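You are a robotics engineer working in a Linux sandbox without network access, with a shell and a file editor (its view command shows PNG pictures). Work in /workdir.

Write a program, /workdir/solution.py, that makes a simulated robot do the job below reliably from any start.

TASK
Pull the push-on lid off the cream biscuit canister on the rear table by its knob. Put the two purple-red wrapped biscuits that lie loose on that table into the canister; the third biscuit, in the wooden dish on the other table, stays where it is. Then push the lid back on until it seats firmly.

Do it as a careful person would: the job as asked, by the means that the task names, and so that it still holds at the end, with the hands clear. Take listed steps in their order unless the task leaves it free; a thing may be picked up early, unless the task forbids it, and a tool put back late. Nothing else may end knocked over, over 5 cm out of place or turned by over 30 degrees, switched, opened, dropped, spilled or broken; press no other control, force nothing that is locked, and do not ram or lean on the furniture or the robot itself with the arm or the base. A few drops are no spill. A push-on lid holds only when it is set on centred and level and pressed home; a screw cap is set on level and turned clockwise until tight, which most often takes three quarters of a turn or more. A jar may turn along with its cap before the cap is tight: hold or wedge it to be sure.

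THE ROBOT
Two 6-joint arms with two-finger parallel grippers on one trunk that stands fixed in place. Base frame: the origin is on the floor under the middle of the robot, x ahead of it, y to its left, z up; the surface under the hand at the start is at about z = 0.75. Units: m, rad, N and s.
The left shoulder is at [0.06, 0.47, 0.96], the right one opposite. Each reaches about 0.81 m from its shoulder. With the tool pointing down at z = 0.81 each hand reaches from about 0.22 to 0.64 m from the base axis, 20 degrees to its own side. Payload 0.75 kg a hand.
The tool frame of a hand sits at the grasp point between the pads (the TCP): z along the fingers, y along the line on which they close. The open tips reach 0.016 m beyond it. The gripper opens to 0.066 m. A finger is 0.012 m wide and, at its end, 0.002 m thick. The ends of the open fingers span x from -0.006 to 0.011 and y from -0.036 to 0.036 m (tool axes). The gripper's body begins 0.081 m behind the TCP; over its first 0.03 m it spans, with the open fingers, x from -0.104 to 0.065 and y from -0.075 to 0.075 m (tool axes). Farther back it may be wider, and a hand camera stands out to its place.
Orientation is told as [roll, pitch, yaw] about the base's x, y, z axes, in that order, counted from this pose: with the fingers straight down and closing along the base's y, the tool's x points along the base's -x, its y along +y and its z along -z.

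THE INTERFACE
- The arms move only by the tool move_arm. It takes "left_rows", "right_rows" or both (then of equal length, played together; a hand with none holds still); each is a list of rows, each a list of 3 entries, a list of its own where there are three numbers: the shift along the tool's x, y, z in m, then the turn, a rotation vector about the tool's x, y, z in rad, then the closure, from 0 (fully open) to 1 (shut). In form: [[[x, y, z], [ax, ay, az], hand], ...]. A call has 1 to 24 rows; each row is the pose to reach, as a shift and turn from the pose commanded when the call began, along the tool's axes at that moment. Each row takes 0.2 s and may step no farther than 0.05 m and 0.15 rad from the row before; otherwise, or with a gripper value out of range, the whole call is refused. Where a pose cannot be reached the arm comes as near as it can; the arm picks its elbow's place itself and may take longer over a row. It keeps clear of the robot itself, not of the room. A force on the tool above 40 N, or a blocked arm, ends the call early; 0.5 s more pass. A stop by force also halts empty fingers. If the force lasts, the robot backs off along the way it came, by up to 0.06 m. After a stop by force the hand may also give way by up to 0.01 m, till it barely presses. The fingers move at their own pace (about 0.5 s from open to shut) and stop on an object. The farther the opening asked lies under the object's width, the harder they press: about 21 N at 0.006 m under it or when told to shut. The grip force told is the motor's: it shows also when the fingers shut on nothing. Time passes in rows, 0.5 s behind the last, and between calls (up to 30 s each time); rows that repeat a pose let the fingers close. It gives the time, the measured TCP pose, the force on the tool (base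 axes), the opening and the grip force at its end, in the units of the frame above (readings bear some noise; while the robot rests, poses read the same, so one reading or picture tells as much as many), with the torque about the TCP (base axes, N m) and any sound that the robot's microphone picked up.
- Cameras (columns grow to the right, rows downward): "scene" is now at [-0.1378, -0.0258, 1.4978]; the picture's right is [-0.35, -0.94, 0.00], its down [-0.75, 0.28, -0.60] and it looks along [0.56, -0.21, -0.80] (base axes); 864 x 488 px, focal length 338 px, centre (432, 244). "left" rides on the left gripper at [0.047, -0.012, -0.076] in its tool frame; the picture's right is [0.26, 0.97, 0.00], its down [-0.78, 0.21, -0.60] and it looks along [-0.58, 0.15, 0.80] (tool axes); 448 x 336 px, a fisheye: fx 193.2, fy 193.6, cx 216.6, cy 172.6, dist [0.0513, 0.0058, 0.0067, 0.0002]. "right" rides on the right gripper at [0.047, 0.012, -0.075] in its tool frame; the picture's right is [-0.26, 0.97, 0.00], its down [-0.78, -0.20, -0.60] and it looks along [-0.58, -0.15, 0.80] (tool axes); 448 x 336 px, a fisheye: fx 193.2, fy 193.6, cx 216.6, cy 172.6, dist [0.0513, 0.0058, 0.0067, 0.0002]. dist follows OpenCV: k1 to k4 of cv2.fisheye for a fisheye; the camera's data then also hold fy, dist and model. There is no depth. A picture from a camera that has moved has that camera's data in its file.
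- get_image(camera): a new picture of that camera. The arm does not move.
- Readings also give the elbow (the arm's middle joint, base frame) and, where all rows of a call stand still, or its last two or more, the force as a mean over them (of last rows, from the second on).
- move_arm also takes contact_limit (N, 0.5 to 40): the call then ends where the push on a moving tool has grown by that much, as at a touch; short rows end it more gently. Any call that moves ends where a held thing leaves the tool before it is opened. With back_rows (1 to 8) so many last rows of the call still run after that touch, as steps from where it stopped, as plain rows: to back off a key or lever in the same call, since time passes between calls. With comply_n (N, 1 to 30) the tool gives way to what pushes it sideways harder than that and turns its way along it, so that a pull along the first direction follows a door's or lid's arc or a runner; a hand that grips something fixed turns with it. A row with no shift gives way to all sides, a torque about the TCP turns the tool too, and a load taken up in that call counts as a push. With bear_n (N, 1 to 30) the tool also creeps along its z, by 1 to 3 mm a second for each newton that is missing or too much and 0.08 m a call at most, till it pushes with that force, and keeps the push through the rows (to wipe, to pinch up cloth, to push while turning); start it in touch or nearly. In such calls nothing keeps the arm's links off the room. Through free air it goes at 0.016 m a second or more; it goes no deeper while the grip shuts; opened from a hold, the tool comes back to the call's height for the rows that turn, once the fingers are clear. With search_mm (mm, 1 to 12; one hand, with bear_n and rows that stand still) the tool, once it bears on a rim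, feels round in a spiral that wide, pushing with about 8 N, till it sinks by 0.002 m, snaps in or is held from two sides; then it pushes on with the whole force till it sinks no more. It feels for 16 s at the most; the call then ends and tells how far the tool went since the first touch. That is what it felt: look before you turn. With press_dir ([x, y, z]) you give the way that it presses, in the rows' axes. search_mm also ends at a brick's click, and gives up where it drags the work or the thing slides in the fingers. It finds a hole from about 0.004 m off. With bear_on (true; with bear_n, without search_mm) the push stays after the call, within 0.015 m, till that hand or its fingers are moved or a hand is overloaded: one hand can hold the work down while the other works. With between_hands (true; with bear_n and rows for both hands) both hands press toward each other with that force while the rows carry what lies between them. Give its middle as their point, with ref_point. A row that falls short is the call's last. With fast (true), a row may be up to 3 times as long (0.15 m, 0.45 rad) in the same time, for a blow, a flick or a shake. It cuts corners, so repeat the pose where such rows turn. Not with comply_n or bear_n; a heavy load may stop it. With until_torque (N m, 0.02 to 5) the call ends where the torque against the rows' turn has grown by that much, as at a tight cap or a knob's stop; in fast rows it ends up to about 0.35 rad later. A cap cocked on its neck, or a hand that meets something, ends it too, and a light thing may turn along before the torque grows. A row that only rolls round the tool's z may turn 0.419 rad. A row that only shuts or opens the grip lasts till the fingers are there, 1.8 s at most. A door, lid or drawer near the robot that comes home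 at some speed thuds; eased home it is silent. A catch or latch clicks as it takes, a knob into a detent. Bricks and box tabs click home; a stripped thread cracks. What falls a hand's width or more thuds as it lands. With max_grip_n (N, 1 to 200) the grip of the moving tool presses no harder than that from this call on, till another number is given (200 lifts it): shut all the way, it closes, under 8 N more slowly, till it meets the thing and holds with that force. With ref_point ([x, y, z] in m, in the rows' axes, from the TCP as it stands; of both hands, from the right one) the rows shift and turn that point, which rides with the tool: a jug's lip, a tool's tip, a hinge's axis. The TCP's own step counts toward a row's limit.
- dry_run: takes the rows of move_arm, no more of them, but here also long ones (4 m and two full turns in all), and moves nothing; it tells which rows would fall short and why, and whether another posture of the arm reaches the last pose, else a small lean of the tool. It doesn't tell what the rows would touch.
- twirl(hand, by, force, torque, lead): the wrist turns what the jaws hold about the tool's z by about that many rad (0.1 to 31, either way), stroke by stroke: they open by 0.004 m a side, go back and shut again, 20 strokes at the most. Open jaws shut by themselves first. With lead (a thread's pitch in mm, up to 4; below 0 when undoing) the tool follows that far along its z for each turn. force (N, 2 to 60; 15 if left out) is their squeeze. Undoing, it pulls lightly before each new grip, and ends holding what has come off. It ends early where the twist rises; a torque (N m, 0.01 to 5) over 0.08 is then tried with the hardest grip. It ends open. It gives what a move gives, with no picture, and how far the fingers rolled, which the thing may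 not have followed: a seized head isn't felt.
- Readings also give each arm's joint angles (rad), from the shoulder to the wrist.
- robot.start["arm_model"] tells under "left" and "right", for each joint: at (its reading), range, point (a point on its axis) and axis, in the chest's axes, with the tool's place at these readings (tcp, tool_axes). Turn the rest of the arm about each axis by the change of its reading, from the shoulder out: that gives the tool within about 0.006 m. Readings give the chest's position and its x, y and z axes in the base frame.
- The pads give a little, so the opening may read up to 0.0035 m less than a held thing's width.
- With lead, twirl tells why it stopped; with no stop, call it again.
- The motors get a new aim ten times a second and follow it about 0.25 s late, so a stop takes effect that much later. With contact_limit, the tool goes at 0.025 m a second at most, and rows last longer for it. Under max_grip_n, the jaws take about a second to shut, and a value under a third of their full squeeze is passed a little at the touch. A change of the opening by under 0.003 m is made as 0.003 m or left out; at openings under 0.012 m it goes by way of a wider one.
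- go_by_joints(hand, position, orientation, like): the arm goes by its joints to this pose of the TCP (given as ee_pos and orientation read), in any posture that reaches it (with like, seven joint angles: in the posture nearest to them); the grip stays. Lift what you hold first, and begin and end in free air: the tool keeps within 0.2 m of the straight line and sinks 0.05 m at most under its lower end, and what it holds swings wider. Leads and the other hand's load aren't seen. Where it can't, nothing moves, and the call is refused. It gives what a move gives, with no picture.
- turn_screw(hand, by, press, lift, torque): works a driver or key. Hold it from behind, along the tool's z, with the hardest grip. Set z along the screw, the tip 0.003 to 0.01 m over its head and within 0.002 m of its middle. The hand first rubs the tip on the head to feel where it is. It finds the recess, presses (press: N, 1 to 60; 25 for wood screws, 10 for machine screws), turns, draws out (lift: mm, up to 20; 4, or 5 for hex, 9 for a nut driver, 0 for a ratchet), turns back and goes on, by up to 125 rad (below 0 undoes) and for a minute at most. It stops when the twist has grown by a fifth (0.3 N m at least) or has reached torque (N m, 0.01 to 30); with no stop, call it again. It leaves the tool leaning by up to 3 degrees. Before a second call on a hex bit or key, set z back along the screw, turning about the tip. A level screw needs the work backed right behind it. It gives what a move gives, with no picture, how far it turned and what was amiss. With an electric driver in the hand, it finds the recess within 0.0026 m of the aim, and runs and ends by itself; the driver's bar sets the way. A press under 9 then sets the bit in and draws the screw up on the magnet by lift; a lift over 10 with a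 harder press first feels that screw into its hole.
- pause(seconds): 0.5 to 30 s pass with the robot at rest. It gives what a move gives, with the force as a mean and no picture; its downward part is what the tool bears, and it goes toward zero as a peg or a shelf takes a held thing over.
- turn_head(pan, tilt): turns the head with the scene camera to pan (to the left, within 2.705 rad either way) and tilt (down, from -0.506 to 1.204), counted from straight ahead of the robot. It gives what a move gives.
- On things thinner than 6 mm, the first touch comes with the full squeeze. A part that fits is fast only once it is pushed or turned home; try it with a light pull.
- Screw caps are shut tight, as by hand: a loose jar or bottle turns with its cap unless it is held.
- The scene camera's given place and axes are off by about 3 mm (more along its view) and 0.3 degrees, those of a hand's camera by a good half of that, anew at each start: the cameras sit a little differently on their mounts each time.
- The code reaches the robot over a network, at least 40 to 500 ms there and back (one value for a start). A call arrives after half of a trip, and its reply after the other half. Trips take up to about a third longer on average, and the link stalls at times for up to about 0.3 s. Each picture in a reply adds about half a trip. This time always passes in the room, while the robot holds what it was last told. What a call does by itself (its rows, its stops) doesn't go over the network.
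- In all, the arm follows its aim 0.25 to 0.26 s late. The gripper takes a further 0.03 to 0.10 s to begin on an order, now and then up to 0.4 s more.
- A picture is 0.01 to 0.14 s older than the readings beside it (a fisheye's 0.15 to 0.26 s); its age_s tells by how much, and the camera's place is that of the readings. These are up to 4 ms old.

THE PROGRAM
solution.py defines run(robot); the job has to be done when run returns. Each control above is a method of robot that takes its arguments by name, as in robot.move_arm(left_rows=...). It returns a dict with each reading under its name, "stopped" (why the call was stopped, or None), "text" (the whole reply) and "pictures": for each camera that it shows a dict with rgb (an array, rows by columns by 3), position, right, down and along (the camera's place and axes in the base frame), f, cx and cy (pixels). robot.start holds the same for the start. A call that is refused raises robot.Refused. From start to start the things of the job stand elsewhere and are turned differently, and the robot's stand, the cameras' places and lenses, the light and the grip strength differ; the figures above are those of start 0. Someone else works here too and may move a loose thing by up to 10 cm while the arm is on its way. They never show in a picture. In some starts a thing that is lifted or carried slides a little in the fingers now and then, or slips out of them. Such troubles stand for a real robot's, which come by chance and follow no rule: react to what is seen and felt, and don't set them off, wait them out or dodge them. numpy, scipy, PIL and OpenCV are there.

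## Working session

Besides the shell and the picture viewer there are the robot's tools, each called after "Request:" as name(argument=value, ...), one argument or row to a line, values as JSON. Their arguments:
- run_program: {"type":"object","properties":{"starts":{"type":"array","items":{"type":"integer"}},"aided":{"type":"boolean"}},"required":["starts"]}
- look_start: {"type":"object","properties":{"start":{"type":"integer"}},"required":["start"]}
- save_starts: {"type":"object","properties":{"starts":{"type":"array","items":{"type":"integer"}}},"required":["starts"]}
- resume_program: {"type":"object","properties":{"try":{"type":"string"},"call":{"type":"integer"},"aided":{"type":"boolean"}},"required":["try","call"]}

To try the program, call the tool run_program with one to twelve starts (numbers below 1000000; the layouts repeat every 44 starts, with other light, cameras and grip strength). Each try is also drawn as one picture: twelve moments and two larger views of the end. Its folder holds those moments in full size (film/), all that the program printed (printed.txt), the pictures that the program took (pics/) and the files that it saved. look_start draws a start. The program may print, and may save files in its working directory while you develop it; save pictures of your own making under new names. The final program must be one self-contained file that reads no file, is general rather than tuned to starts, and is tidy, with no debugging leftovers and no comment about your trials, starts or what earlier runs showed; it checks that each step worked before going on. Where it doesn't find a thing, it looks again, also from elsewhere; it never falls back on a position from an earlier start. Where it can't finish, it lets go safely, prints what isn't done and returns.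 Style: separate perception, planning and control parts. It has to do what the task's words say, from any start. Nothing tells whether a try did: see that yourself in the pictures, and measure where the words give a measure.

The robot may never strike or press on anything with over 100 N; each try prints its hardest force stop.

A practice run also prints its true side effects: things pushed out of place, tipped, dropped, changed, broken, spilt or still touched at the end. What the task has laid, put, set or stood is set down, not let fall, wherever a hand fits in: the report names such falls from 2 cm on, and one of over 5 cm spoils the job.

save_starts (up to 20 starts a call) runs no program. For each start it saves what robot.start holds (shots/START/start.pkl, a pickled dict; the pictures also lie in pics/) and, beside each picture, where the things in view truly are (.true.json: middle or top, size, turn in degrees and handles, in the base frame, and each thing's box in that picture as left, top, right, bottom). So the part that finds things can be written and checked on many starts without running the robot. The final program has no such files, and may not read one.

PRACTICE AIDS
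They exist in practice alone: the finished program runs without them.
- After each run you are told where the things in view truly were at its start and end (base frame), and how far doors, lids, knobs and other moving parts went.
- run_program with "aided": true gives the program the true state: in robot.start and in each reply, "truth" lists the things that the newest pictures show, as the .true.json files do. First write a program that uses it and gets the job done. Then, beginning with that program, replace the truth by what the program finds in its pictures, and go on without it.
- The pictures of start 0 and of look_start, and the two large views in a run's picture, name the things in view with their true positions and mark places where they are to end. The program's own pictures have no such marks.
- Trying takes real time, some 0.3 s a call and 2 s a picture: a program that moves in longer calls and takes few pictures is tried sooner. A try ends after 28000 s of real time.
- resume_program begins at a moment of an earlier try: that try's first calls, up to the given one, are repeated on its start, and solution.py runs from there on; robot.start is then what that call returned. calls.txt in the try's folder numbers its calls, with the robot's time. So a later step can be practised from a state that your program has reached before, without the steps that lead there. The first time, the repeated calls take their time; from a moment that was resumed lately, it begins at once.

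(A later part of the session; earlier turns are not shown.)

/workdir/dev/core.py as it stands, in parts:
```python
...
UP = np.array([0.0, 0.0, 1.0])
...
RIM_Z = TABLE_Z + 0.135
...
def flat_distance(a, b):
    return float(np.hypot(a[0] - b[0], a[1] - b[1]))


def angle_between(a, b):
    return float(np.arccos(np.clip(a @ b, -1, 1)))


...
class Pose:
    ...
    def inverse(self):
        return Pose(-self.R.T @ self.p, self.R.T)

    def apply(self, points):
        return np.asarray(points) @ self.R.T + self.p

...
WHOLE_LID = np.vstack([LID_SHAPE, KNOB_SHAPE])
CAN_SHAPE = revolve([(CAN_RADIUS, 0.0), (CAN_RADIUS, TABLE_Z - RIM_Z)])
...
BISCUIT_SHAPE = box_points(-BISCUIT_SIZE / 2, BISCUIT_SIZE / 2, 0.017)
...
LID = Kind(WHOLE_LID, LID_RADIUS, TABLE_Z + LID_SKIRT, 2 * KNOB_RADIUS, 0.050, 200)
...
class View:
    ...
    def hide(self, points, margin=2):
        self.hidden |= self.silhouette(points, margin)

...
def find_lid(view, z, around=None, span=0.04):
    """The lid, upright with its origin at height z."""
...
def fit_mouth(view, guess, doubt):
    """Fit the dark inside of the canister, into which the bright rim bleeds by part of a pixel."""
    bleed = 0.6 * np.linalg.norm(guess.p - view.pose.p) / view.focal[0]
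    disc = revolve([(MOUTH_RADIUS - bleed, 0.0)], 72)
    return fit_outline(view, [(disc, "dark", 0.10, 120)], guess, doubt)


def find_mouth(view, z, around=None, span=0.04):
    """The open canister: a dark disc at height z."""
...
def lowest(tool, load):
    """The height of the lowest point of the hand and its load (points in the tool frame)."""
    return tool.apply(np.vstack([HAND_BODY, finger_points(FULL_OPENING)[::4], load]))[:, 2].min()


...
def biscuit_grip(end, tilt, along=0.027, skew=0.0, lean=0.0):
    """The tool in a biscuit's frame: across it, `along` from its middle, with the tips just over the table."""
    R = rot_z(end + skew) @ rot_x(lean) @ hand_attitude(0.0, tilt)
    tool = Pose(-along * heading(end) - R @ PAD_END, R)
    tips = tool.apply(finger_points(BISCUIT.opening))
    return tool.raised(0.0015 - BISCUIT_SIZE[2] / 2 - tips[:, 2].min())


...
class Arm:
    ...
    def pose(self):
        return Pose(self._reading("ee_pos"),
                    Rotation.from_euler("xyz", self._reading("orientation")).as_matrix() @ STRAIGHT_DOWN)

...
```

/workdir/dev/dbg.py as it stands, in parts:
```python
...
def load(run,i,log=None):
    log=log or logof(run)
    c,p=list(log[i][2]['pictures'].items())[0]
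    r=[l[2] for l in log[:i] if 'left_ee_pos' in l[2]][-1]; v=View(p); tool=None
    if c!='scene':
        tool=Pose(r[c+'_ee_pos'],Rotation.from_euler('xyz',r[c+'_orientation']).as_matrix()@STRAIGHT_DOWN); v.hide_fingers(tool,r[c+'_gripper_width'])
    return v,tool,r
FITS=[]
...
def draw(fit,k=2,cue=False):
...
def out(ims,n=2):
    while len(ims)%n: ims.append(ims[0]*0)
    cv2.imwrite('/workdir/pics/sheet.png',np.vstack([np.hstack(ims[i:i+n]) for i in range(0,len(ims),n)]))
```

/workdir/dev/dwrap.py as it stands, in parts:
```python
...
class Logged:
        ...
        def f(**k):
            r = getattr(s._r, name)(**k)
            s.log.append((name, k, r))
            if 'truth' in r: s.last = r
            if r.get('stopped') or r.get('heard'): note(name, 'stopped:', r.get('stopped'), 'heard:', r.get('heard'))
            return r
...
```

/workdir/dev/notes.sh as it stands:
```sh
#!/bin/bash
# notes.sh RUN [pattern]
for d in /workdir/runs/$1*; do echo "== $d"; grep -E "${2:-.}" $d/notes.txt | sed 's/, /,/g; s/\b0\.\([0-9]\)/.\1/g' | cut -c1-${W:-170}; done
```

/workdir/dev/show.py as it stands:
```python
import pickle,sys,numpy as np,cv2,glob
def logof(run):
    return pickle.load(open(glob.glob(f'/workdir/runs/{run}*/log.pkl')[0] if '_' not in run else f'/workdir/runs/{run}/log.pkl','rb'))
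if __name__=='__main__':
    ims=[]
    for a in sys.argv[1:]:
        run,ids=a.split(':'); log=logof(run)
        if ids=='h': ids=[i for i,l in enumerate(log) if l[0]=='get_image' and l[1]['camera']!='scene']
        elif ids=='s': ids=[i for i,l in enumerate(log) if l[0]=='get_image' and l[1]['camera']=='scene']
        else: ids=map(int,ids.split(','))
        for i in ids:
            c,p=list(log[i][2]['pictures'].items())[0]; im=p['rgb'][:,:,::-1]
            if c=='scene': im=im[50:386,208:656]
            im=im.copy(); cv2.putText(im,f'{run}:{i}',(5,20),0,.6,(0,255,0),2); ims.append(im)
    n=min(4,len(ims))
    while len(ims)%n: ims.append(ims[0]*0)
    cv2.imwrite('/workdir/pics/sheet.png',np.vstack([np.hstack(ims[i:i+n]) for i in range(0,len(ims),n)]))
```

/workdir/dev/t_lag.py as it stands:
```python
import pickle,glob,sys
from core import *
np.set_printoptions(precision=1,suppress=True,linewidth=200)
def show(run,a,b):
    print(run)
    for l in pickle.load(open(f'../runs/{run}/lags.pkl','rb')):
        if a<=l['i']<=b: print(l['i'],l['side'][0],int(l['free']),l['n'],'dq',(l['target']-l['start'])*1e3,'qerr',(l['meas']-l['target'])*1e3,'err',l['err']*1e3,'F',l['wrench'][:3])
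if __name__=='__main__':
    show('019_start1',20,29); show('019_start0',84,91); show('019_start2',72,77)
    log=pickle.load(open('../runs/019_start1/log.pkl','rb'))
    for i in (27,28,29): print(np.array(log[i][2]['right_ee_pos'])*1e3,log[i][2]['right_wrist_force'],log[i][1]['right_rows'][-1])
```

Request:
run_program(
  starts=[44,45,46,47,48,49,51,52],
  aided=true,
)

```text
start 44: the program ran to its end; ended at 365 s after 182 calls; force stops 0; side effects: none; picture: runs/023_start44/film.png
truly, at the start (base frame, m): biscuit canister middle [0.333, 0.039, 0.817], turned 61.0 degrees; wrapped biscuit middle [0.313, -0.195, 0.758], turned -47.0 degrees; wrapped biscuit middle [0.356, 0.191, 0.758], turned -179.0 degrees; lid middle [0.333, 0.039, 0.893], turned 61.0 degrees; coffee cup middle [0.453, -0.133, 0.783], turned -55.0 degrees; saucer middle [0.446, -0.123, 0.76], turned 90.0 degrees; glasses case lid middle [0.438, -0.278, 0.779], turned to -0.0 degrees (shut 0.0, open 95.0); glasses case middle [0.438, -0.278, 0.759], turned 114.0 degrees
truly, at the end (base frame, m): biscuit canister middle [0.334, 0.039, 0.817], turned 62.0 degrees; wrapped biscuit middle [0.334, 0.039, 0.788], turned -110.0 degrees; wrapped biscuit middle [0.334, 0.039, 0.771], turned 7.0 degrees; plastic wrapping film middle [0.458, 0.48, 0.754], its own corners [[0.619, 0.426, 0.758], [0.542, 0.63, 0.754], [0.304, 0.524, 0.762], [0.375, 0.371, 0.782]], 90% lying open; glasses case lid middle [0.438, -0.278, 0.779], turned to -0.0 degrees (shut 0.0, open 95.0); glasses case middle [0.438, -0.278, 0.759], turned 114.0 degrees
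truly, parts that move: glasses case lid turns from 0 (shut) to 95 (open) degrees: -0 at the start, -0 to -0 on the way, -0 at the end; small easel prop leg turns from 0 (shut) to 39 (open) degrees: 38.9 at the start, 38.9 to 38.9 on the way, 38.9 at the end
mode 0
Setback: a thing is not where it was seen.
Setback: the canister has moved.
Setback: the canister has moved.
Setback: a thing is not where it was seen.
Done: both biscuits are in the canister, and the lid has snapped home.
END unseen bis[0.334, 0.039, 0.817]t0 wra[0.334, 0.039, 0.788]t14 wra[0.334, 0.039, 0.771]t13 [[0.334, 0.039, 0.788], [0.334, 0.039, 0.771]]

start 45: the program ran to its end; ended at 555 s after 289 calls; force stops 0; side effects: none; picture: runs/023_start45/film.png
truly, at the start (base frame, m): biscuit canister middle [0.357, 0.026, 0.817], turned -76.0 degrees; wrapped biscuit middle [0.273, -0.167, 0.758], turned 87.0 degrees; wrapped biscuit middle [0.467, 0.143, 0.758], turned 33.0 degrees; lid middle [0.357, 0.026, 0.893], turned -76.0 degrees; coffee cup middle [0.59, -0.183, 0.783], turned -55.0 degrees
truly, at the end (base frame, m): biscuit canister middle [0.357, 0.027, 0.817], turned -76.0 degrees; plastic wrapping film middle [0.508, 0.43, 0.754], its own corners [[0.67, 0.376, 0.758], [0.592, 0.58, 0.754], [0.354, 0.474, 0.762], [0.425, 0.321, 0.782]], 90% lying open; glass pebble middle [0.339, 0.299, 0.753], turned 130.0 degrees; glass pebble middle [0.369, 0.289, 0.753], turned 90.0 degrees; glasses case lid middle [0.575, -0.328, 0.779], turned to -0.0 degrees (shut 0.0, open 95.0)
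truly, parts that move: glasses case lid turns from 0 (shut) to 95 (open) degrees: -0 at the start, -0 to -0 on the way, -0 at the end
mode 1
Setback: the left arm was stopped (stopped in row 5 (left hand): the held thing left the tool; the commanded pose is now the measured one).
Done: both biscuits are in the canister, and the lid has snapped home.
END unseen bis[0.357, 0.027, 0.817]t0 wra[0.357, 0.027, 0.771]t14 wra[0.36, 0.012, 0.819]t49 [[0.357, 0.027, 0.771], [0.36, 0.012, 0.819]]

start 46: the program ran to its end; ended at 457 s after 233 calls; force stops 0; side effects: none; picture: runs/023_start46/film.png
truly, at the start (base frame, m): biscuit canister middle [0.432, -0.034, 0.817], turned 93.0 degrees; wrapped biscuit middle [0.375, -0.182, 0.758], turned 40.0 degrees; wrapped biscuit middle [0.359, 0.114, 0.758], turned 167.0 degrees; lid middle [0.432, -0.034, 0.893], turned 93.0 degrees; coffee cup middle [0.59, -0.183, 0.783], turned -55.0 degrees; glasses case lid middle [0.574, -0.328, 0.779], turned to -0.0 degrees (shut 0.0, open 95.0); saucer middle [0.583, -0.173, 0.76], turned 90.0 degrees; glasses case middle [0.574, -0.328, 0.759], turned 114.0 degrees
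truly, at the end (base frame, m): biscuit canister middle [0.432, -0.034, 0.817], turned 93.0 degrees; plastic wrapping film middle [0.558, 0.43, 0.754], its own corners [[0.72, 0.376, 0.758], [0.642, 0.579, 0.754], [0.404, 0.474, 0.762], [0.475, 0.321, 0.782]], 90% lying open; glasses case lid middle [0.574, -0.328, 0.779], turned to -0.0 degrees (shut 0.0, open 95.0)
truly, parts that move: glasses case lid turns from 0 (shut) to 95 (open) degrees: -0 at the start, -0 to -0 on the way, -0 at the end
mode 0
Setback: a thing is not where it was seen.
Setback: a thing is not where it was seen.
Setback: the left hand does not hold what it should.
Setback: the canister has moved.
Setback: a thing is not where it was seen.
Done: both biscuits are in the canister, and the lid has snapped home.
END unseen bis[0.432, -0.034, 0.817]t0 wra[0.437, -0.014, 0.819]t57 wra[0.432, -0.034, 0.769]t12 [[0.437, -0.014, 0.819], [0.432, -0.034, 0.769]]

start 47: the program ran to its end; ended at 450 s after 233 calls; force stops 0; side effects: none; picture: runs/023_start47/film.png
truly, at the start (base frame, m): biscuit canister middle [0.553, 0.015, 0.817], turned -113.0 degrees; wrapped biscuit middle [0.338, -0.137, 0.758], turned 63.0 degrees; wrapped biscuit middle [0.454, 0.219, 0.758], turned 20.0 degrees; lid middle [0.553, 0.015, 0.893], turned -113.0 degrees
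truly, at the end (base frame, m): biscuit canister middle [0.553, 0.015, 0.817], turned -114.0 degrees; plastic wrapping film middle [0.508, 0.48, 0.754], its own corners [[0.67, 0.426, 0.758], [0.592, 0.629, 0.754], [0.354, 0.524, 0.762], [0.425, 0.371, 0.782]], 90% lying open
truly, parts that move: glasses case lid turns from 0 (shut) to 95 (open) degrees: -0 at the start, -0 to -0 on the way, -0 at the end
mode 0
Setback: a thing is not where it was seen.
Setback: the canister has moved.
Setback: the biscuit does not hang in the canister.
Setback: no way was found to put the lid on.
Done: both biscuits are in the canister, and the lid has snapped home.
END unseen bis[0.553, 0.015, 0.817]t0 wra[0.553, 0.015, 0.787]t166 [[0.553, 0.015, 0.787]]

start 48: the program ran to its end; ended at 306 s after 167 calls; force stops 0; side effects: none; picture: runs/023_start48/film.png
truly, at the start (base frame, m): biscuit canister middle [0.553, 0.009, 0.817], turned -119.0 degrees; wrapped biscuit middle [0.438, -0.112, 0.758], turned 153.0 degrees; wrapped biscuit middle [0.485, 0.126, 0.758], turned -173.0 degrees; lid middle [0.553, 0.009, 0.893], turned -119.0 degrees
truly, at the end (base frame, m): biscuit canister middle [0.552, 0.009, 0.817], turned -120.0 degrees; plastic wrapping film middle [0.508, 0.48, 0.754], its own corners [[0.67, 0.426, 0.758], [0.592, 0.629, 0.754], [0.354, 0.524, 0.762], [0.425, 0.371, 0.782]], 90% lying open
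truly, parts that move: glasses case lid turns from 0 (shut) to 95 (open) degrees: -0 at the start, -0 to -0 on the way, -0 at the end
mode 1
Done: both biscuits are in the canister, and the lid has snapped home.
END unseen bis[0.552, 0.009, 0.817]t0 wra[0.57, 0.039, 0.801]t85 [[0.57, 0.039, 0.801]]

start 49: the program ran to its end; ended at 508 s after 286 calls; force stops 0; side effects: none; picture: runs/023_start49/film.png
truly, at the start (base frame, m): biscuit canister middle [0.531, 0.191, 0.817], turned 132.0 degrees; wrapped biscuit middle [0.392, -0.045, 0.758], turned 65.0 degrees; wrapped biscuit middle [0.454, 0.365, 0.758], turned -30.0 degrees; lid middle [0.531, 0.191, 0.893], turned 132.0 degrees; coffee cup middle [0.598, -0.01, 0.783], turned -55.0 degrees; saucer middle [0.591, 0.0, 0.76], turned 90.0 degrees; glasses case lid middle [0.583, -0.155, 0.779], turned to -0.0 degrees (shut 0.0, open 95.0)
truly, at the end (base frame, m): biscuit canister middle [0.529, 0.192, 0.817], turned 133.0 degrees; plastic wrapping film middle [0.458, 0.53, 0.754], its own corners [[0.62, 0.476, 0.758], [0.542, 0.679, 0.754], [0.304, 0.574, 0.762], [0.375, 0.421, 0.782]], 90% lying open; lid middle [0.529, 0.192, 0.893], turned 132.0 degrees
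truly, parts that move: glasses case lid turns from 0 (shut) to 95 (open) degrees: -0 at the start, -0 to -0 on the way, -0 at the end
mode 1
Setback: no way was found to put the lid on.
Done: both biscuits are in the canister, and the lid has snapped home.
END lid[0. 0. 0.] t0 can[0.529, 0.192, 0.817] t0 []

start 51: the program ran to its end; ended at 389 s after 237 calls; force stops 0; side effects: none; picture: runs/023_start51/film.png
truly, at the start (base frame, m): biscuit canister middle [0.431, 0.036, 0.817], turned -60.0 degrees; wrapped biscuit middle [0.353, -0.133, 0.758], turned 118.0 degrees; wrapped biscuit middle [0.353, 0.173, 0.758], turned 156.0 degrees; lid middle [0.431, 0.036, 0.893], turned -60.0 degrees
truly, at the end (base frame, m): biscuit canister middle [0.43, 0.034, 0.817], turned -60.0 degrees; plastic wrapping film middle [0.508, 0.48, 0.754], its own corners [[0.67, 0.426, 0.758], [0.592, 0.629, 0.754], [0.354, 0.524, 0.762], [0.425, 0.371, 0.782]], 90% lying open
truly, parts that move: glasses case lid turns from 0 (shut) to 95 (open) degrees: -0 at the start, -0 to -0 on the way, -0 at the end
mode 1
Setback: a thing is not where it was seen.
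Setback: the biscuit does not hang in the canister.
Done: both biscuits are in the canister, and the lid has snapped home.
END unseen bis[0.43, 0.034, 0.817]t0 wra[0.429, 0.036, 0.788]t14 wra[0.43, 0.033, 0.77]t13 [[0.429, 0.036, 0.788], [0.43, 0.033, 0.77]]

start 52: the program ran to its end; ended at 358 s after 206 calls; force stops 0; side effects: none; picture: runs/023_start52/film.png
truly, at the start (base frame, m): biscuit canister middle [0.379, 0.121, 0.817], turned -121.0 degrees; wrapped biscuit middle [0.344, -0.116, 0.758], turned -81.0 degrees; wrapped biscuit middle [0.387, 0.291, 0.758], turned 134.0 degrees; lid middle [0.379, 0.121, 0.893], turned -121.0 degrees; coffee cup middle [0.454, -0.083, 0.783], turned -55.0 degrees; saucer middle [0.447, -0.073, 0.76], turned 90.0 degrees; glasses case lid middle [0.439, -0.228, 0.779], turned to -0.0 degrees (shut 0.0, open 95.0); glasses case middle [0.439, -0.228, 0.759], turned 114.0 degrees; plastic wrapping film middle [0.458, 0.53, 0.754], its own corners [[0.62, 0.476, 0.758], [0.542, 0.679, 0.754], [0.304, 0.574, 0.762], [0.375, 0.421, 0.782]], 90% lying open
truly, at the end (base frame, m): biscuit canister middle [0.377, 0.122, 0.817], turned -120.0 degrees; plastic wrapping film middle [0.458, 0.53, 0.754], its own corners [[0.62, 0.476, 0.758], [0.542, 0.679, 0.754], [0.304, 0.574, 0.762], [0.375, 0.421, 0.782]], 90% lying open; lid middle [0.377, 0.122, 0.893], turned -121.0 degrees
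truly, parts that move: glasses case lid turns from 0 (shut) to 95 (open) degrees: -0 at the start, -0 to -0 on the way, -0 at the end
mode 1
Done: both biscuits are in the canister, and the lid has snapped home.
END lid[0. 0. 0.] t0 can[0.377, 0.122, 0.817] t0 [[0.377, 0.122, 0.769]]
```

```bash
cd /workdir/dev; ./notes.sh 023 'cancheck' | grep -v ==; for r in 47 51; do W=250 ./notes.sh 023_start$r | grep -B5 -A1 "does not hang" | cut -c1-190; done; W=250 ./notes.sh 023_start49 | grep -B14 -A14 "no way" | cut -c1-150;  W=250 ./notes.sh 023_start47 | grep -B6 -A1 "no way" | cut -c1-150; W=250 ./notes.sh 023_start51 | grep -B8  "not where" | cut -c1-150
```

```text
165 cancheck [.337  .0405 .885 ] tilt[0. 0.] yaw0 sup1.00 seen0.85 [-0.   .3  0. ]
272 cancheck [.3586 .0273 .885 ] tilt[0. 0.] yaw0 sup0.96 seen0.86 [ .1 -.2  0. ]
217 cancheck [ .4344 -.0327  .885 ] tilt[0. 0.] yaw0 sup1.00 seen0.77 [.1 .4 0. ]
216 cancheck [.5501 .0218 .885 ] tilt[0. 0.] yaw0 sup1.00 seen0.69 [-.2  .6  0. ]
150 cancheck [.5534 .0062 .885 ] tilt[0. 0.] yaw0 sup1.00 seen0.69 [ .2 -.8  0. ]
263 cancheck [.5222 .1882 .885 ] tilt[0. 0.] yaw0 sup1.00 seen0.76 [ .1 -.1  0. ]
219 cancheck [.4267 .0303 .885 ] tilt[0. 0.] yaw0 sup1.00 seen0.73 [ 0.  -.3  0. ]
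189 cancheck [.3812 .1241 .885 ] tilt[0. 0.] yaw0 sup1.00 seen0.88 [ .5 -.8  0. ]
 58 find_biscuits H [.4567 .2135 .7649] tilt[-3.5 -.9] yaw28 sup0.97 seen1.00
 61 grip .0332 bis[.553,.015,.817]t0 lid[.683,.313,.772]t0 wra[.338,-.137,.758]t0 wra[.454,.219,.758]t0
 62 > insert bis[.553,.015,.817]t0 lid[.683,.313,.772]t0 wra[.338,-.137,.758]t0 wra[.455,.219,.787]t0
 67 find_mouth H [.5626 .0232 .8981] tilt[3.1 3.9] yaw-0 sup1.00 seen0.76
 76 lower False sunk [ 0.  -.5 90.1] bis[.553,.015,.817]t0 lid[.683,.313,.772]t0 wra[.338,-.137,.758]t0 wra[.575,.002,.89]t75
 77 SETBACK the biscuit does not hang in the canister
 77 > survey bis[.553,.015,.817]t0 lid[.683,.313,.772]t0 wra[.338,-.137,.758]t0 wra[.575,.002,.89]t75
111 find_biscuits H [ .3478 -.1359  .7559] tilt[-2.1  5.5] yaw119 sup0.97 seen1.00
115 grip .0334 bis[.43,.034,.817]t0 wra[.353,-.133,.758]t0 wra[.43,.033,.77]t13
116 > insert bis[.43,.034,.817]t0 wra[.353,-.132,.789]t0 wra[.43,.033,.77]t13
121 find_mouth H [.4271 .0291 .878 ] tilt[-.4  1.6] yaw0 sup1.00 seen0.66
127 lower True sunk [-1.8 -.9 37.1] bis[.43,.034,.817]t0 lid[.555,.262,.772]t0 wra[.431,.051,.928]t68 wra[.43,.033,.77]t13
128 SETBACK the biscuit does not hang in the canister
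128 > survey bis[.43,.034,.817]t0 lid[.555,.262,.772]t0 wra[.431,.051,.928]t68 wra[.43,.033,.77]t13
260 > hook_lid bis[.529,.192,.817]t0 lid[.316,.05,.81]t0 wra[.529,.193,.787]t14
263 cancheck [.5222 .1882 .885 ] tilt[0. 0.] yaw0 sup1.00 seen0.76 [ .1 -.1  0. ]
264 fit_held_lid [.4192 .2578 .9692] tilt[-5.7  5.7] yaw28 sup0.84 seen0.63 d[ .4 -.2  .7] 1.6
269 move_arm stopped: None heard: snap
272 lower True sunk [-1.9  .5  5. ] lid[ 0.  0. -1.] t0 can[.529,.192,.818] t0
274 push 8 [.4,.4,9.5] lid[0. 0. 0.] t0 can[.529,.192,.817] t0
275 push 15 [.6,-.3,14.2] lid[0. 0. 0.] t0 can[.529,.192,.817] t0
278 > survey bis[.529,.192,.817]t0 lid[.529,.192,.893]t0 wra[.529,.192,.786]t12
280 find_mouth S [ .7914 -.3369  .885 ] tilt[0. 0.] yaw0 sup0.72 seen1.00
280 > search bis[.529,.192,.817]t0 lid[.529,.192,.893]t0 wra[.529,.192,.786]t12
283 find_lid H [ .9663 -.4197  .7684] tilt[-9.5  3.5] yaw0 sup0.64 seen0.74
283 > survey bis[.529,.192,.817]t0 lid[.529,.192,.893]t0
285 find_mouth S [ .7913 -.3368  .885 ] tilt[0. 0.] yaw0 sup0.72 seen1.00
285 > close_canister bis[.529,.192,.817]t0 lid[.529,.192,.893]t0
285 SETBACK no way was found to put the lid on
285 > survey bis[.529,.192,.817]t0 lid[.529,.192,.893]t0
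286 find_mouth S None
286 find_lid S [.5216 .1881 .885 ] tilt[0. 0.] yaw0 sup0.93 seen1.00
189 > survey bis[.553,.015,.817]t0 lid[.683,.313,.772]t0 wra[.553,.015,.787]t166 wra[.552,.015,.77]t166
193 find_mouth S [.5502 .0212 .885 ] tilt[0. 0.] yaw0 sup1.00 seen1.00
193 find_lid S [.6794 .318  .764 ] tilt[0. 0.] yaw0 sup0.93 seen1.00
193 find_biscuits S 
193 FAKE lid [89.6 -8.4  0. ]
193 > close_canister bis[.553,.015,.817]t0 wra[.553,.015,.787]t166 wra[.552,.015,.77]t166
193 SETBACK no way was found to put the lid on
193 > survey bis[.553,.015,.817]t0 wra[.553,.015,.787]t166 wra[.552,.015,.77]t166
 32 > survey bis[.43,.035,.817]t0 lid[.555,.262,.772]t0 wra[.353,-.133,.758]t0 wra[.353,.173,.758]t0
 34 find_mouth S [.4263 .0313 .885 ] tilt[0. 0.] yaw0 sup1.00 seen1.00
 34 > search bis[.43,.035,.817]t0 wra[.353,-.133,.758]t0 wra[.353,.173,.758]t0
 37 find_biscuits H [.3859 .1399 .7571] tilt[ 0. -0.] yaw156 sup0.58 seen0.47
 37 > survey bis[.43,.035,.817]t0 lid[.555,.262,.772]t0 wra[.353,-.133,.758]t0 wra[.353,.173,.758]t0
 39 find_mouth S [.4263 .0313 .885 ] tilt[0. 0.] yaw0 sup1.00 seen1.00
 39 > pick_biscuit bis[.43,.035,.817]t0 wra[.353,-.133,.758]t0 wra[.353,.173,.758]t0
 44 find_biscuits H [.3475 .1501 .7635] tilt[-1.3  1.8] yaw156 sup0.99 seen0.90
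 44 SETBACK a thing is not where it was seen
```

```bash
cd /workdir/dev; python3 - <<'E'
from t_lag import *
show('023_start51',120,128); show('023_start47',66,77)
from dbg import *
ims=[]
for run,i,p in (('023_start47',77,[.5626,.0232,.8981]),('023_start51',128,[.4271,.0291,.878])):
    v,tool,r=load(run,i); FITS.clear()
    for pt in (.65,):
        hold=biscuit_grip(0.,pt); ld=hold.inverse().apply(BISCUIT_SHAPE); v.hide(tool.apply(ld),6)
        s=fit_mouth(v,Pose(p),[0.01,0.01,0.003,0.02,0.02,0]); print(run,s.pose.p*1e3,s.support,s.seen,(lowest(tool,ld)-p[2])*1e3,np.degrees(angle_between(tool.axis,-UP)))
    ims.append(draw(FITS[0]))
v,_,_=load('023_start49',280); FITS.clear(); find_mouth(v,RIM_Z); f=max(FITS,key=lambda f:f[2].support); im=draw(f)
ims+=[im[100:772,:896],im[100:772,-896:]]
out(ims)
E
```

```text
023_start51
120 r 1 2 dq [ -1.8  14.2  72.2  29.9 -74.7 -49.7] qerr [ 1.  -2.1 -6.  -7.3  9.7  7. ] err [-0.5 -0.6  2.2] F [3.1 2.9 6.8]
122 r 1 5 dq [ 160.3  352.3 -585.9 -135.6  151.8  278.5] qerr [-0.6 -5.6  9.   0.3 -3.2  0.2] err [-0.3 -0.9  0.4] F [-20.9 -24.1  -8.1]
123 r 0 2 dq [  0.6   2.4  34.4   5.8 -34.1 -16.2] qerr [  0.2  11.  -19.9  -5.1  11.9   2.9] err [ 1.1  0.7 -0.6] F [6.8 6.3 7.3]
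124 r 0 2 dq [ -0.2 -11.6  58.4  11.5 -47.2 -18.5] qerr [  1.7   8.5 -26.8  -9.3  12.9  10.9] err [1.5 1.6 3.3] F [20.9 22.6  5.2]
125 r 0 2 dq [ -1.7  -6.9  61.3  16.1 -46.3 -26.3] qerr [  1.4   5.9 -24.1  -6.9  15.1   4.8] err [0.8 1.3 3.9] F [19.1 21.9  4.9]
126 r 0 2 dq [ -1.4  -2.3  55.1  14.1 -47.1 -20. ] qerr [  0.9  -0.4 -21.4  -6.3  12.6   3.1] err [1.1 1.3 7.1] F [16.6 19.7  2.8]
023_start47
66 l 1 1 dq [ -1.3  17.8  39.3 -74.  -39.1  82.9] qerr [-1.1 -1.1  2.7 -2.  -4.2  0. ] err [-0.2 -0.  -0.2] F [2.7 0.6 5.6]
68 l 1 8 dq [-123.2  595.3 -965.2  340.3  215.1 -559.2] qerr [ -0.2   7.1 -16.2   6.4  12.3  -4.5] err [ 0.4 -0.7  0.4] F [-7.1  5.7  0.7]
69 l 0 2 dq [  0.2  -4.   48.2 -28.2 -41.2  34. ] qerr [ -1.7  -1.1   1.   10.3  -1.3 -10.3] err [-0.1  0.2 -0.3] F [ 24.9 -15.8   1.9]
70 l 0 2 dq [  1.7   5.9  27.9 -33.2 -26.1  40.5] qerr [-2.  -0.6  1.1  7.8 -0.8 -9.1] err [-0.5 -0.2 -0.6] F [ 4.  -3.8  5.8]
71 l 0 2 dq [  2.    7.   25.  -31.8 -25.2  40.1] qerr [-0.1 -0.8  3.   5.1 -1.1 -5.4] err [-0.   0.7 -1. ] F [ 3.6 -3.8  5.1]
72 l 0 2 dq [  0.1   8.7  20.6 -30.3 -23.5  37.3] qerr [ 0.6 -1.7  2.9  5.4  0.1 -5.7] err [ 0.1  1.1 -0.5] F [ 3.1 -2.   5.7]
73 l 0 2 dq [ -0.6  11.   18.2 -31.9 -23.3  38.6] qerr [ 0.8 -0.2  3.1  4.  -1.2 -3.8] err [ 0.3  1.1 -1.3] F [-2.8  1.9  4. ]
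74 l 0 2 dq [ -0.8  10.8  15.8 -31.7 -20.8  37.7] qerr [ 0.9 -1.3  1.8  5.2 -2.1 -6.7] err [ 0.7  1.1 -0.1] F [ 3.8 -1.   4.8]
75 l 0 2 dq [ -0.9  13.   15.  -34.3 -18.7  41.7] qerr [  0.2   0.2  -0.2   9.5   1.7 -11.5] err [ 0.1  0.8 -0.9] F [ 1.6 -0.1  5.9]
76 l 0 2 dq [ -0.2  12.7  14.9 -39.9 -21.3  47.5] qerr [ 0.  -1.3  1.8  3.5 -0.9 -4.1] err [-0.   0.5 -0.1] F [ 3.4 -1.4  5.9]
023_start47 [556.4572  17.4244 898.0022] 0.7222222222222222 0.21666666666666667 -50.25502921414249 53.39625131922615
023_start51 [427.4983  29.0672 878.084 ] 0.8055555555555556 0.24166666666666667 -2.3435527682101887 32.80325295037282
```

View /workdir/pics/sheet.png

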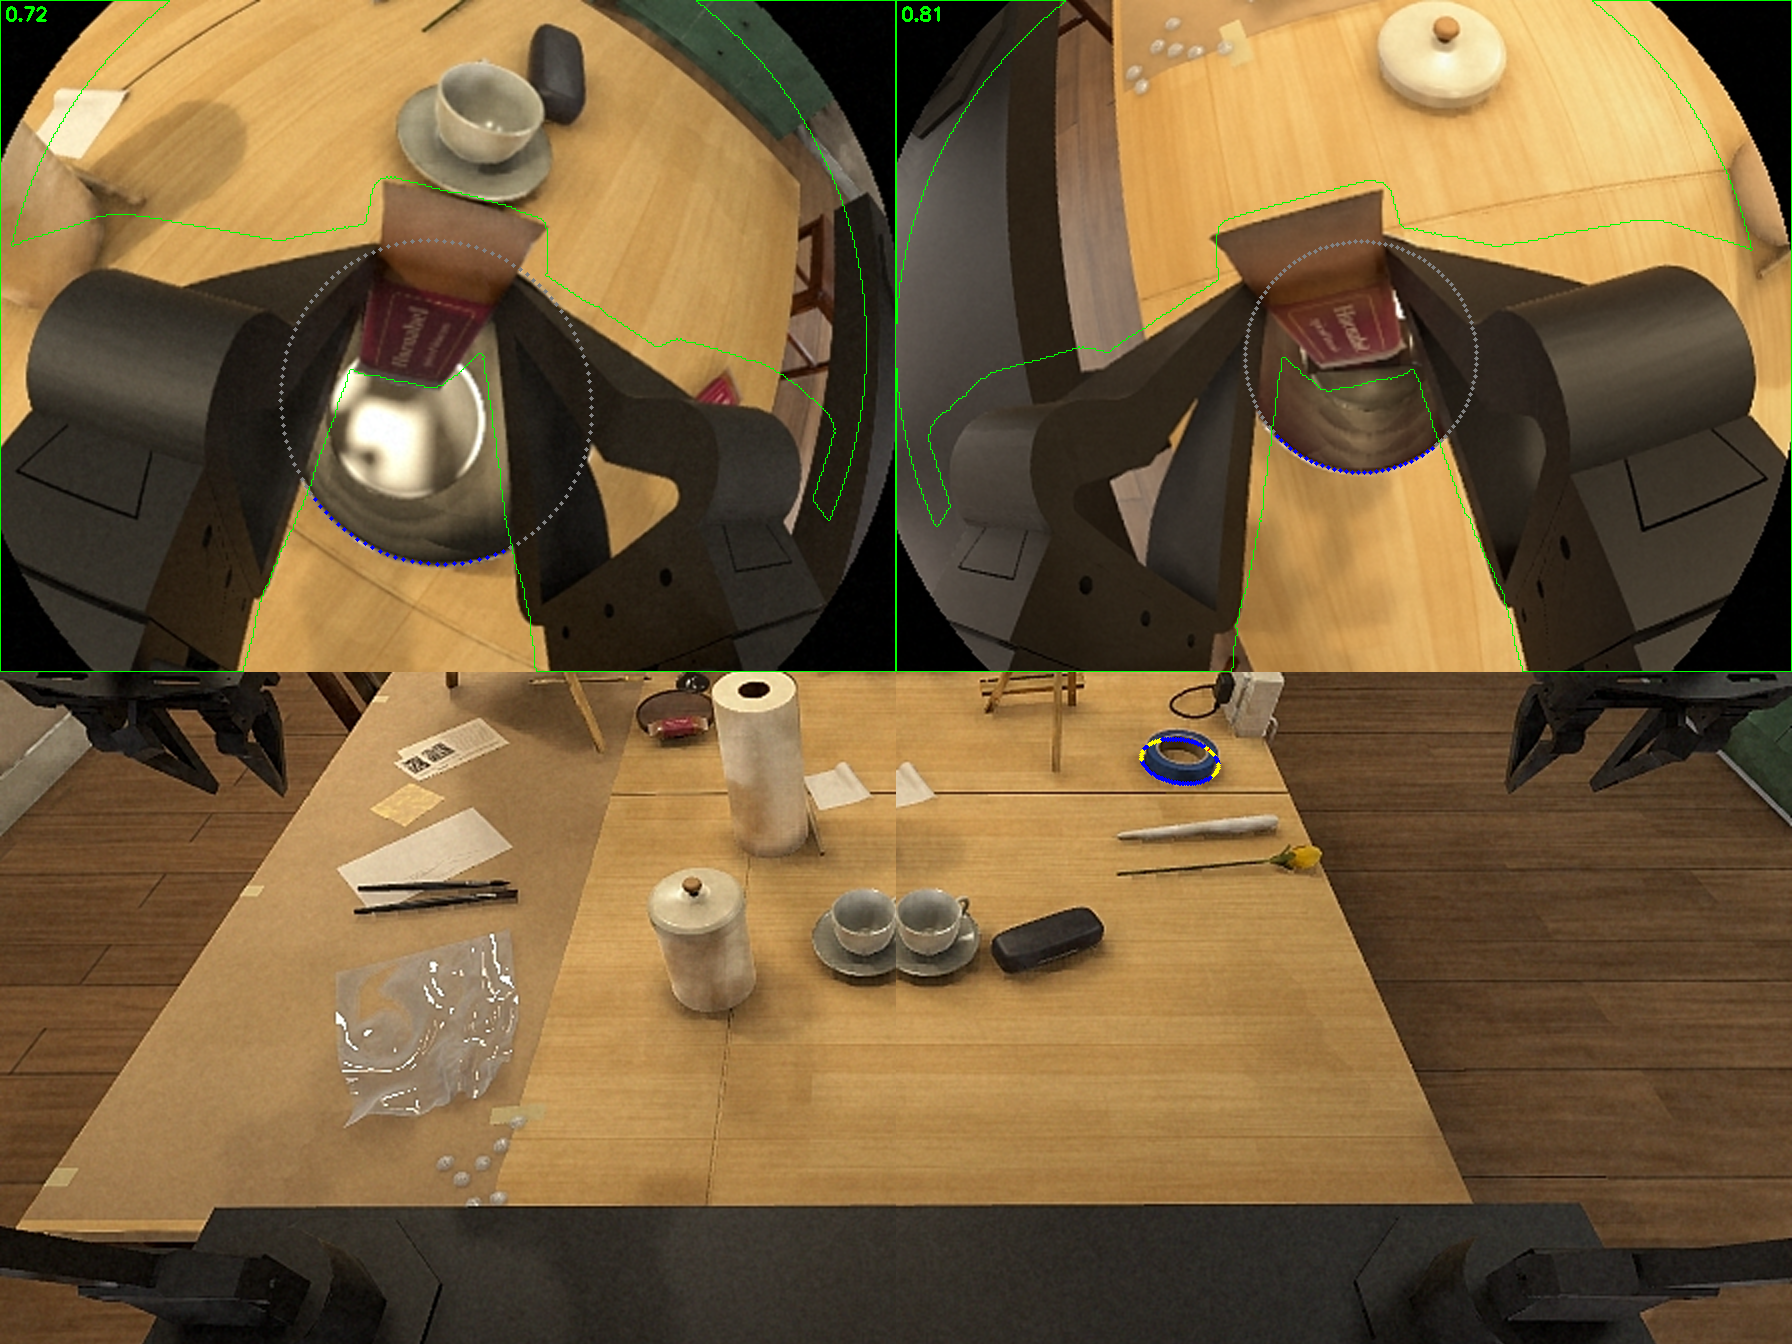

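```bash
cd /workdir/dev; cat > t_false2.py <<'E'
from dbg import *
import glob,os,re
from multiprocessing import Pool
def one(d):
    run=os.path.basename(d); log=logof(run); R=[]
    ids=[int(l[:3]) for l in open(d+'/notes.txt') if 'find_mouth S' in l]
    for i in sorted(set([ids[0],ids[1],ids[-2],ids[-1]])):
        th=log[i][2]['truth']; can=[t['centre'] for t in th if t['name']=='biscuit canister'][0]; lid=[t['centre'] for t in th if t['name']=='lid']
        closed=not lid or lid[0][2]>.85
        for name,f,true in (('mouth',lambda v:find_mouth(v,RIM_Z),None if closed else can),('lidtop',lambda v:find_lid(v,RIM_Z),can if closed else None),('lidtab',lambda v:find_lid(v,LID.rest_z),None if closed else lid[0])):
            v,_,_=load(run,i,log); FITS.clear()
            if name=='lidtab': v.hide(Pose([can[0],can[1],RIM_Z]).apply(np.vstack([CAN_SHAPE,WHOLE_LID]) if closed else CAN_SHAPE),4)
            f(v); ok=[x[2] for x in FITS if x[2].seen>.25]
            t=[s for s in ok if true is not None and flat_distance(s.pose.p,true)<.02]; n=[s for s in ok if not(true is not None and flat_distance(s.pose.p,true)<.02)]
            if true is not None: R.append((name+' true',max([s.support for s in t],default=0),run,i,0))
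            if n: s=max(n,key=lambda s:s.support); R.append((name+' false',s.support,run,i,s.pose.p[:2].round(2).tolist()))
    return R
if __name__=='__main__':
    R=sum(Pool(2).map(one,sorted(sum([glob.glob(f'../runs/{r}*') for r in sys.argv[1].split(',')],[]))),[])
    for k in sorted({r[0] for r in R}):
        v=sorted([r for r in R if r[0]==k],key=lambda r:r[1],reverse='false' in k)
        print(k,len(v),[(round(float(r[1]),2),r[2][4:],r[3],r[4]) for r in v[:7]])
E
python3 t_false2.py 020,021,022,023
```

```text
lidtab false 152 [(1.0, 'start16', 36, [0.35, -0.04]), (1.0, 'start27', 35, [0.56, 0.29]), (1.0, 'start27', 138, [0.56, 0.29]), (1.0, 'start28', 36, [0.66, 0.33]), (1.0, 'start28', 152, [0.66, 0.33]), (1.0, 'start30', 41, [0.59, 0.36]), (1.0, 'start30', 172, [0.59, 0.36])]
lidtab true 36 [(0.9, 'start50', 39, 0), (0.9, 'start50', 165, 0), (0.91, 'start4', 39, 0), (0.92, 'start4', 113, 0), (0.92, 'start6', 39, 0), (0.92, 'start24', 38, 0), (0.92, 'start44', 143, 0)]
lidtop false 152 [(0.68, 'start51', 197, [0.5, -0.15]), (0.68, 'start51', 34, [0.5, -0.15]), (0.66, 'start51', 7, [0.5, -0.15]), (0.65, 'start51', 237, [0.5, -0.15]), (0.63, 'start30', 7, [0.5, -0.09]), (0.62, 'start49', 285, [0.46, -0.0]), (0.62, 'start5', 155, [0.47, -0.0])]
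lidtop true 116 [(0.0, 'start5', 36, 0), (0.0, 'start5', 155, 0), (0.0, 'start7', 34, 0), (0.0, 'start7', 111, 0), (0.0, 'start8', 35, 0), (0.0, 'start8', 160, 0), (0.0, 'start10', 35, 0)]
mouth false 152 [(1.0, 'start5', 36, [0.54, 0.19]), (1.0, 'start5', 155, [0.54, 0.19]), (1.0, 'start7', 34, [0.43, 0.03]), (1.0, 'start7', 111, [0.43, 0.03]), (1.0, 'start8', 35, [0.38, 0.12]), (1.0, 'start8', 160, [0.38, 0.12]), (1.0, 'start10', 35, [0.46, 0.26])]
mouth true 36 [(0.99, 'start4', 113, 0), (1.0, 'start4', 39, 0), (1.0, 'start6', 36, 0), (1.0, 'start6', 203, 0), (1.0, 'start6', 213, 0), (1.0, 'start9', 35, 0), (1.0, 'start9', 136, 0)]
```

```bash
cd /workdir/dev; python3 - <<'E'
s=open('t_false2.py').read()
s=s.replace("""lid=[t['centre'] for t in th if t['name']=='lid']""","""lid=[t['centre'] for l in log[:i+1] for t in l[2].get('truth',[]) if t['name']=='lid'][-1:]
        snd=''.join(str(l[2].get('heard') or '') for l in log[:i])""").replace("closed=not lid or lid[0][2]>.85","closed=snd.rfind('snap')>=snd.rfind('pop')")
open('t_false2.py','w').write(s)
E
python3 t_false2.py 020,021,022,023
```

```text
lidtab false 152 [(0.55, 'start19', 7, [0.66, -0.18]), (0.55, 'start21', 148, [0.74, -0.13]), (0.5, 'start17', 139, [0.73, -0.27]), (0.5, 'start29', 7, [0.71, -0.27]), (0.5, 'start14', 151, [0.48, 0.41]), (0.49, 'start6', 39, [0.58, 0.25]), (0.49, 'start45', 7, [0.64, -0.18])]
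lidtab true 73 [(0.89, 'start48', 35, 0), (0.9, 'start50', 39, 0), (0.9, 'start50', 165, 0), (0.91, 'start29', 36, 0), (0.91, 'start29', 168, 0), (0.91, 'start48', 128, 0), (0.91, 'start4', 39, 0)]
lidtop false 152 [(0.68, 'start51', 197, [0.5, -0.15]), (0.68, 'start51', 34, [0.5, -0.15]), (0.66, 'start51', 7, [0.5, -0.15]), (0.65, 'start51', 237, [0.5, -0.15]), (0.63, 'start30', 7, [0.5, -0.09]), (0.62, 'start49', 285, [0.46, -0.0]), (0.62, 'start5', 155, [0.47, -0.0])]
lidtop true 79 [(0.78, 'start29', 209, 0), (0.83, 'start29', 7, 0), (0.83, 'start47', 7, 0), (0.84, 'start26', 147, 0), (0.86, 'start13', 7, 0), (0.86, 'start9', 174, 0), (0.86, 'start10', 149, 0)]
mouth false 152 [(0.72, 'start49', 285, [0.79, -0.34]), (0.56, 'start18', 7, [0.49, -0.23]), (0.53, 'start18', 171, [0.49, -0.23]), (0.51, 'start14', 7, [0.54, -0.27]), (0.47, 'start18', 35, [0.48, -0.36]), (0.46, 'start14', 151, [0.54, -0.27]), (0.45, 'start17', 7, [0.61, -0.24])]
mouth true 73 [(0.96, 'start46', 195, 0), (0.97, 'start45', 250, 0), (0.99, 'start4', 113, 0), (1.0, 'start4', 39, 0), (1.0, 'start5', 36, 0), (1.0, 'start5', 155, 0), (1.0, 'start6', 36, 0)]
```

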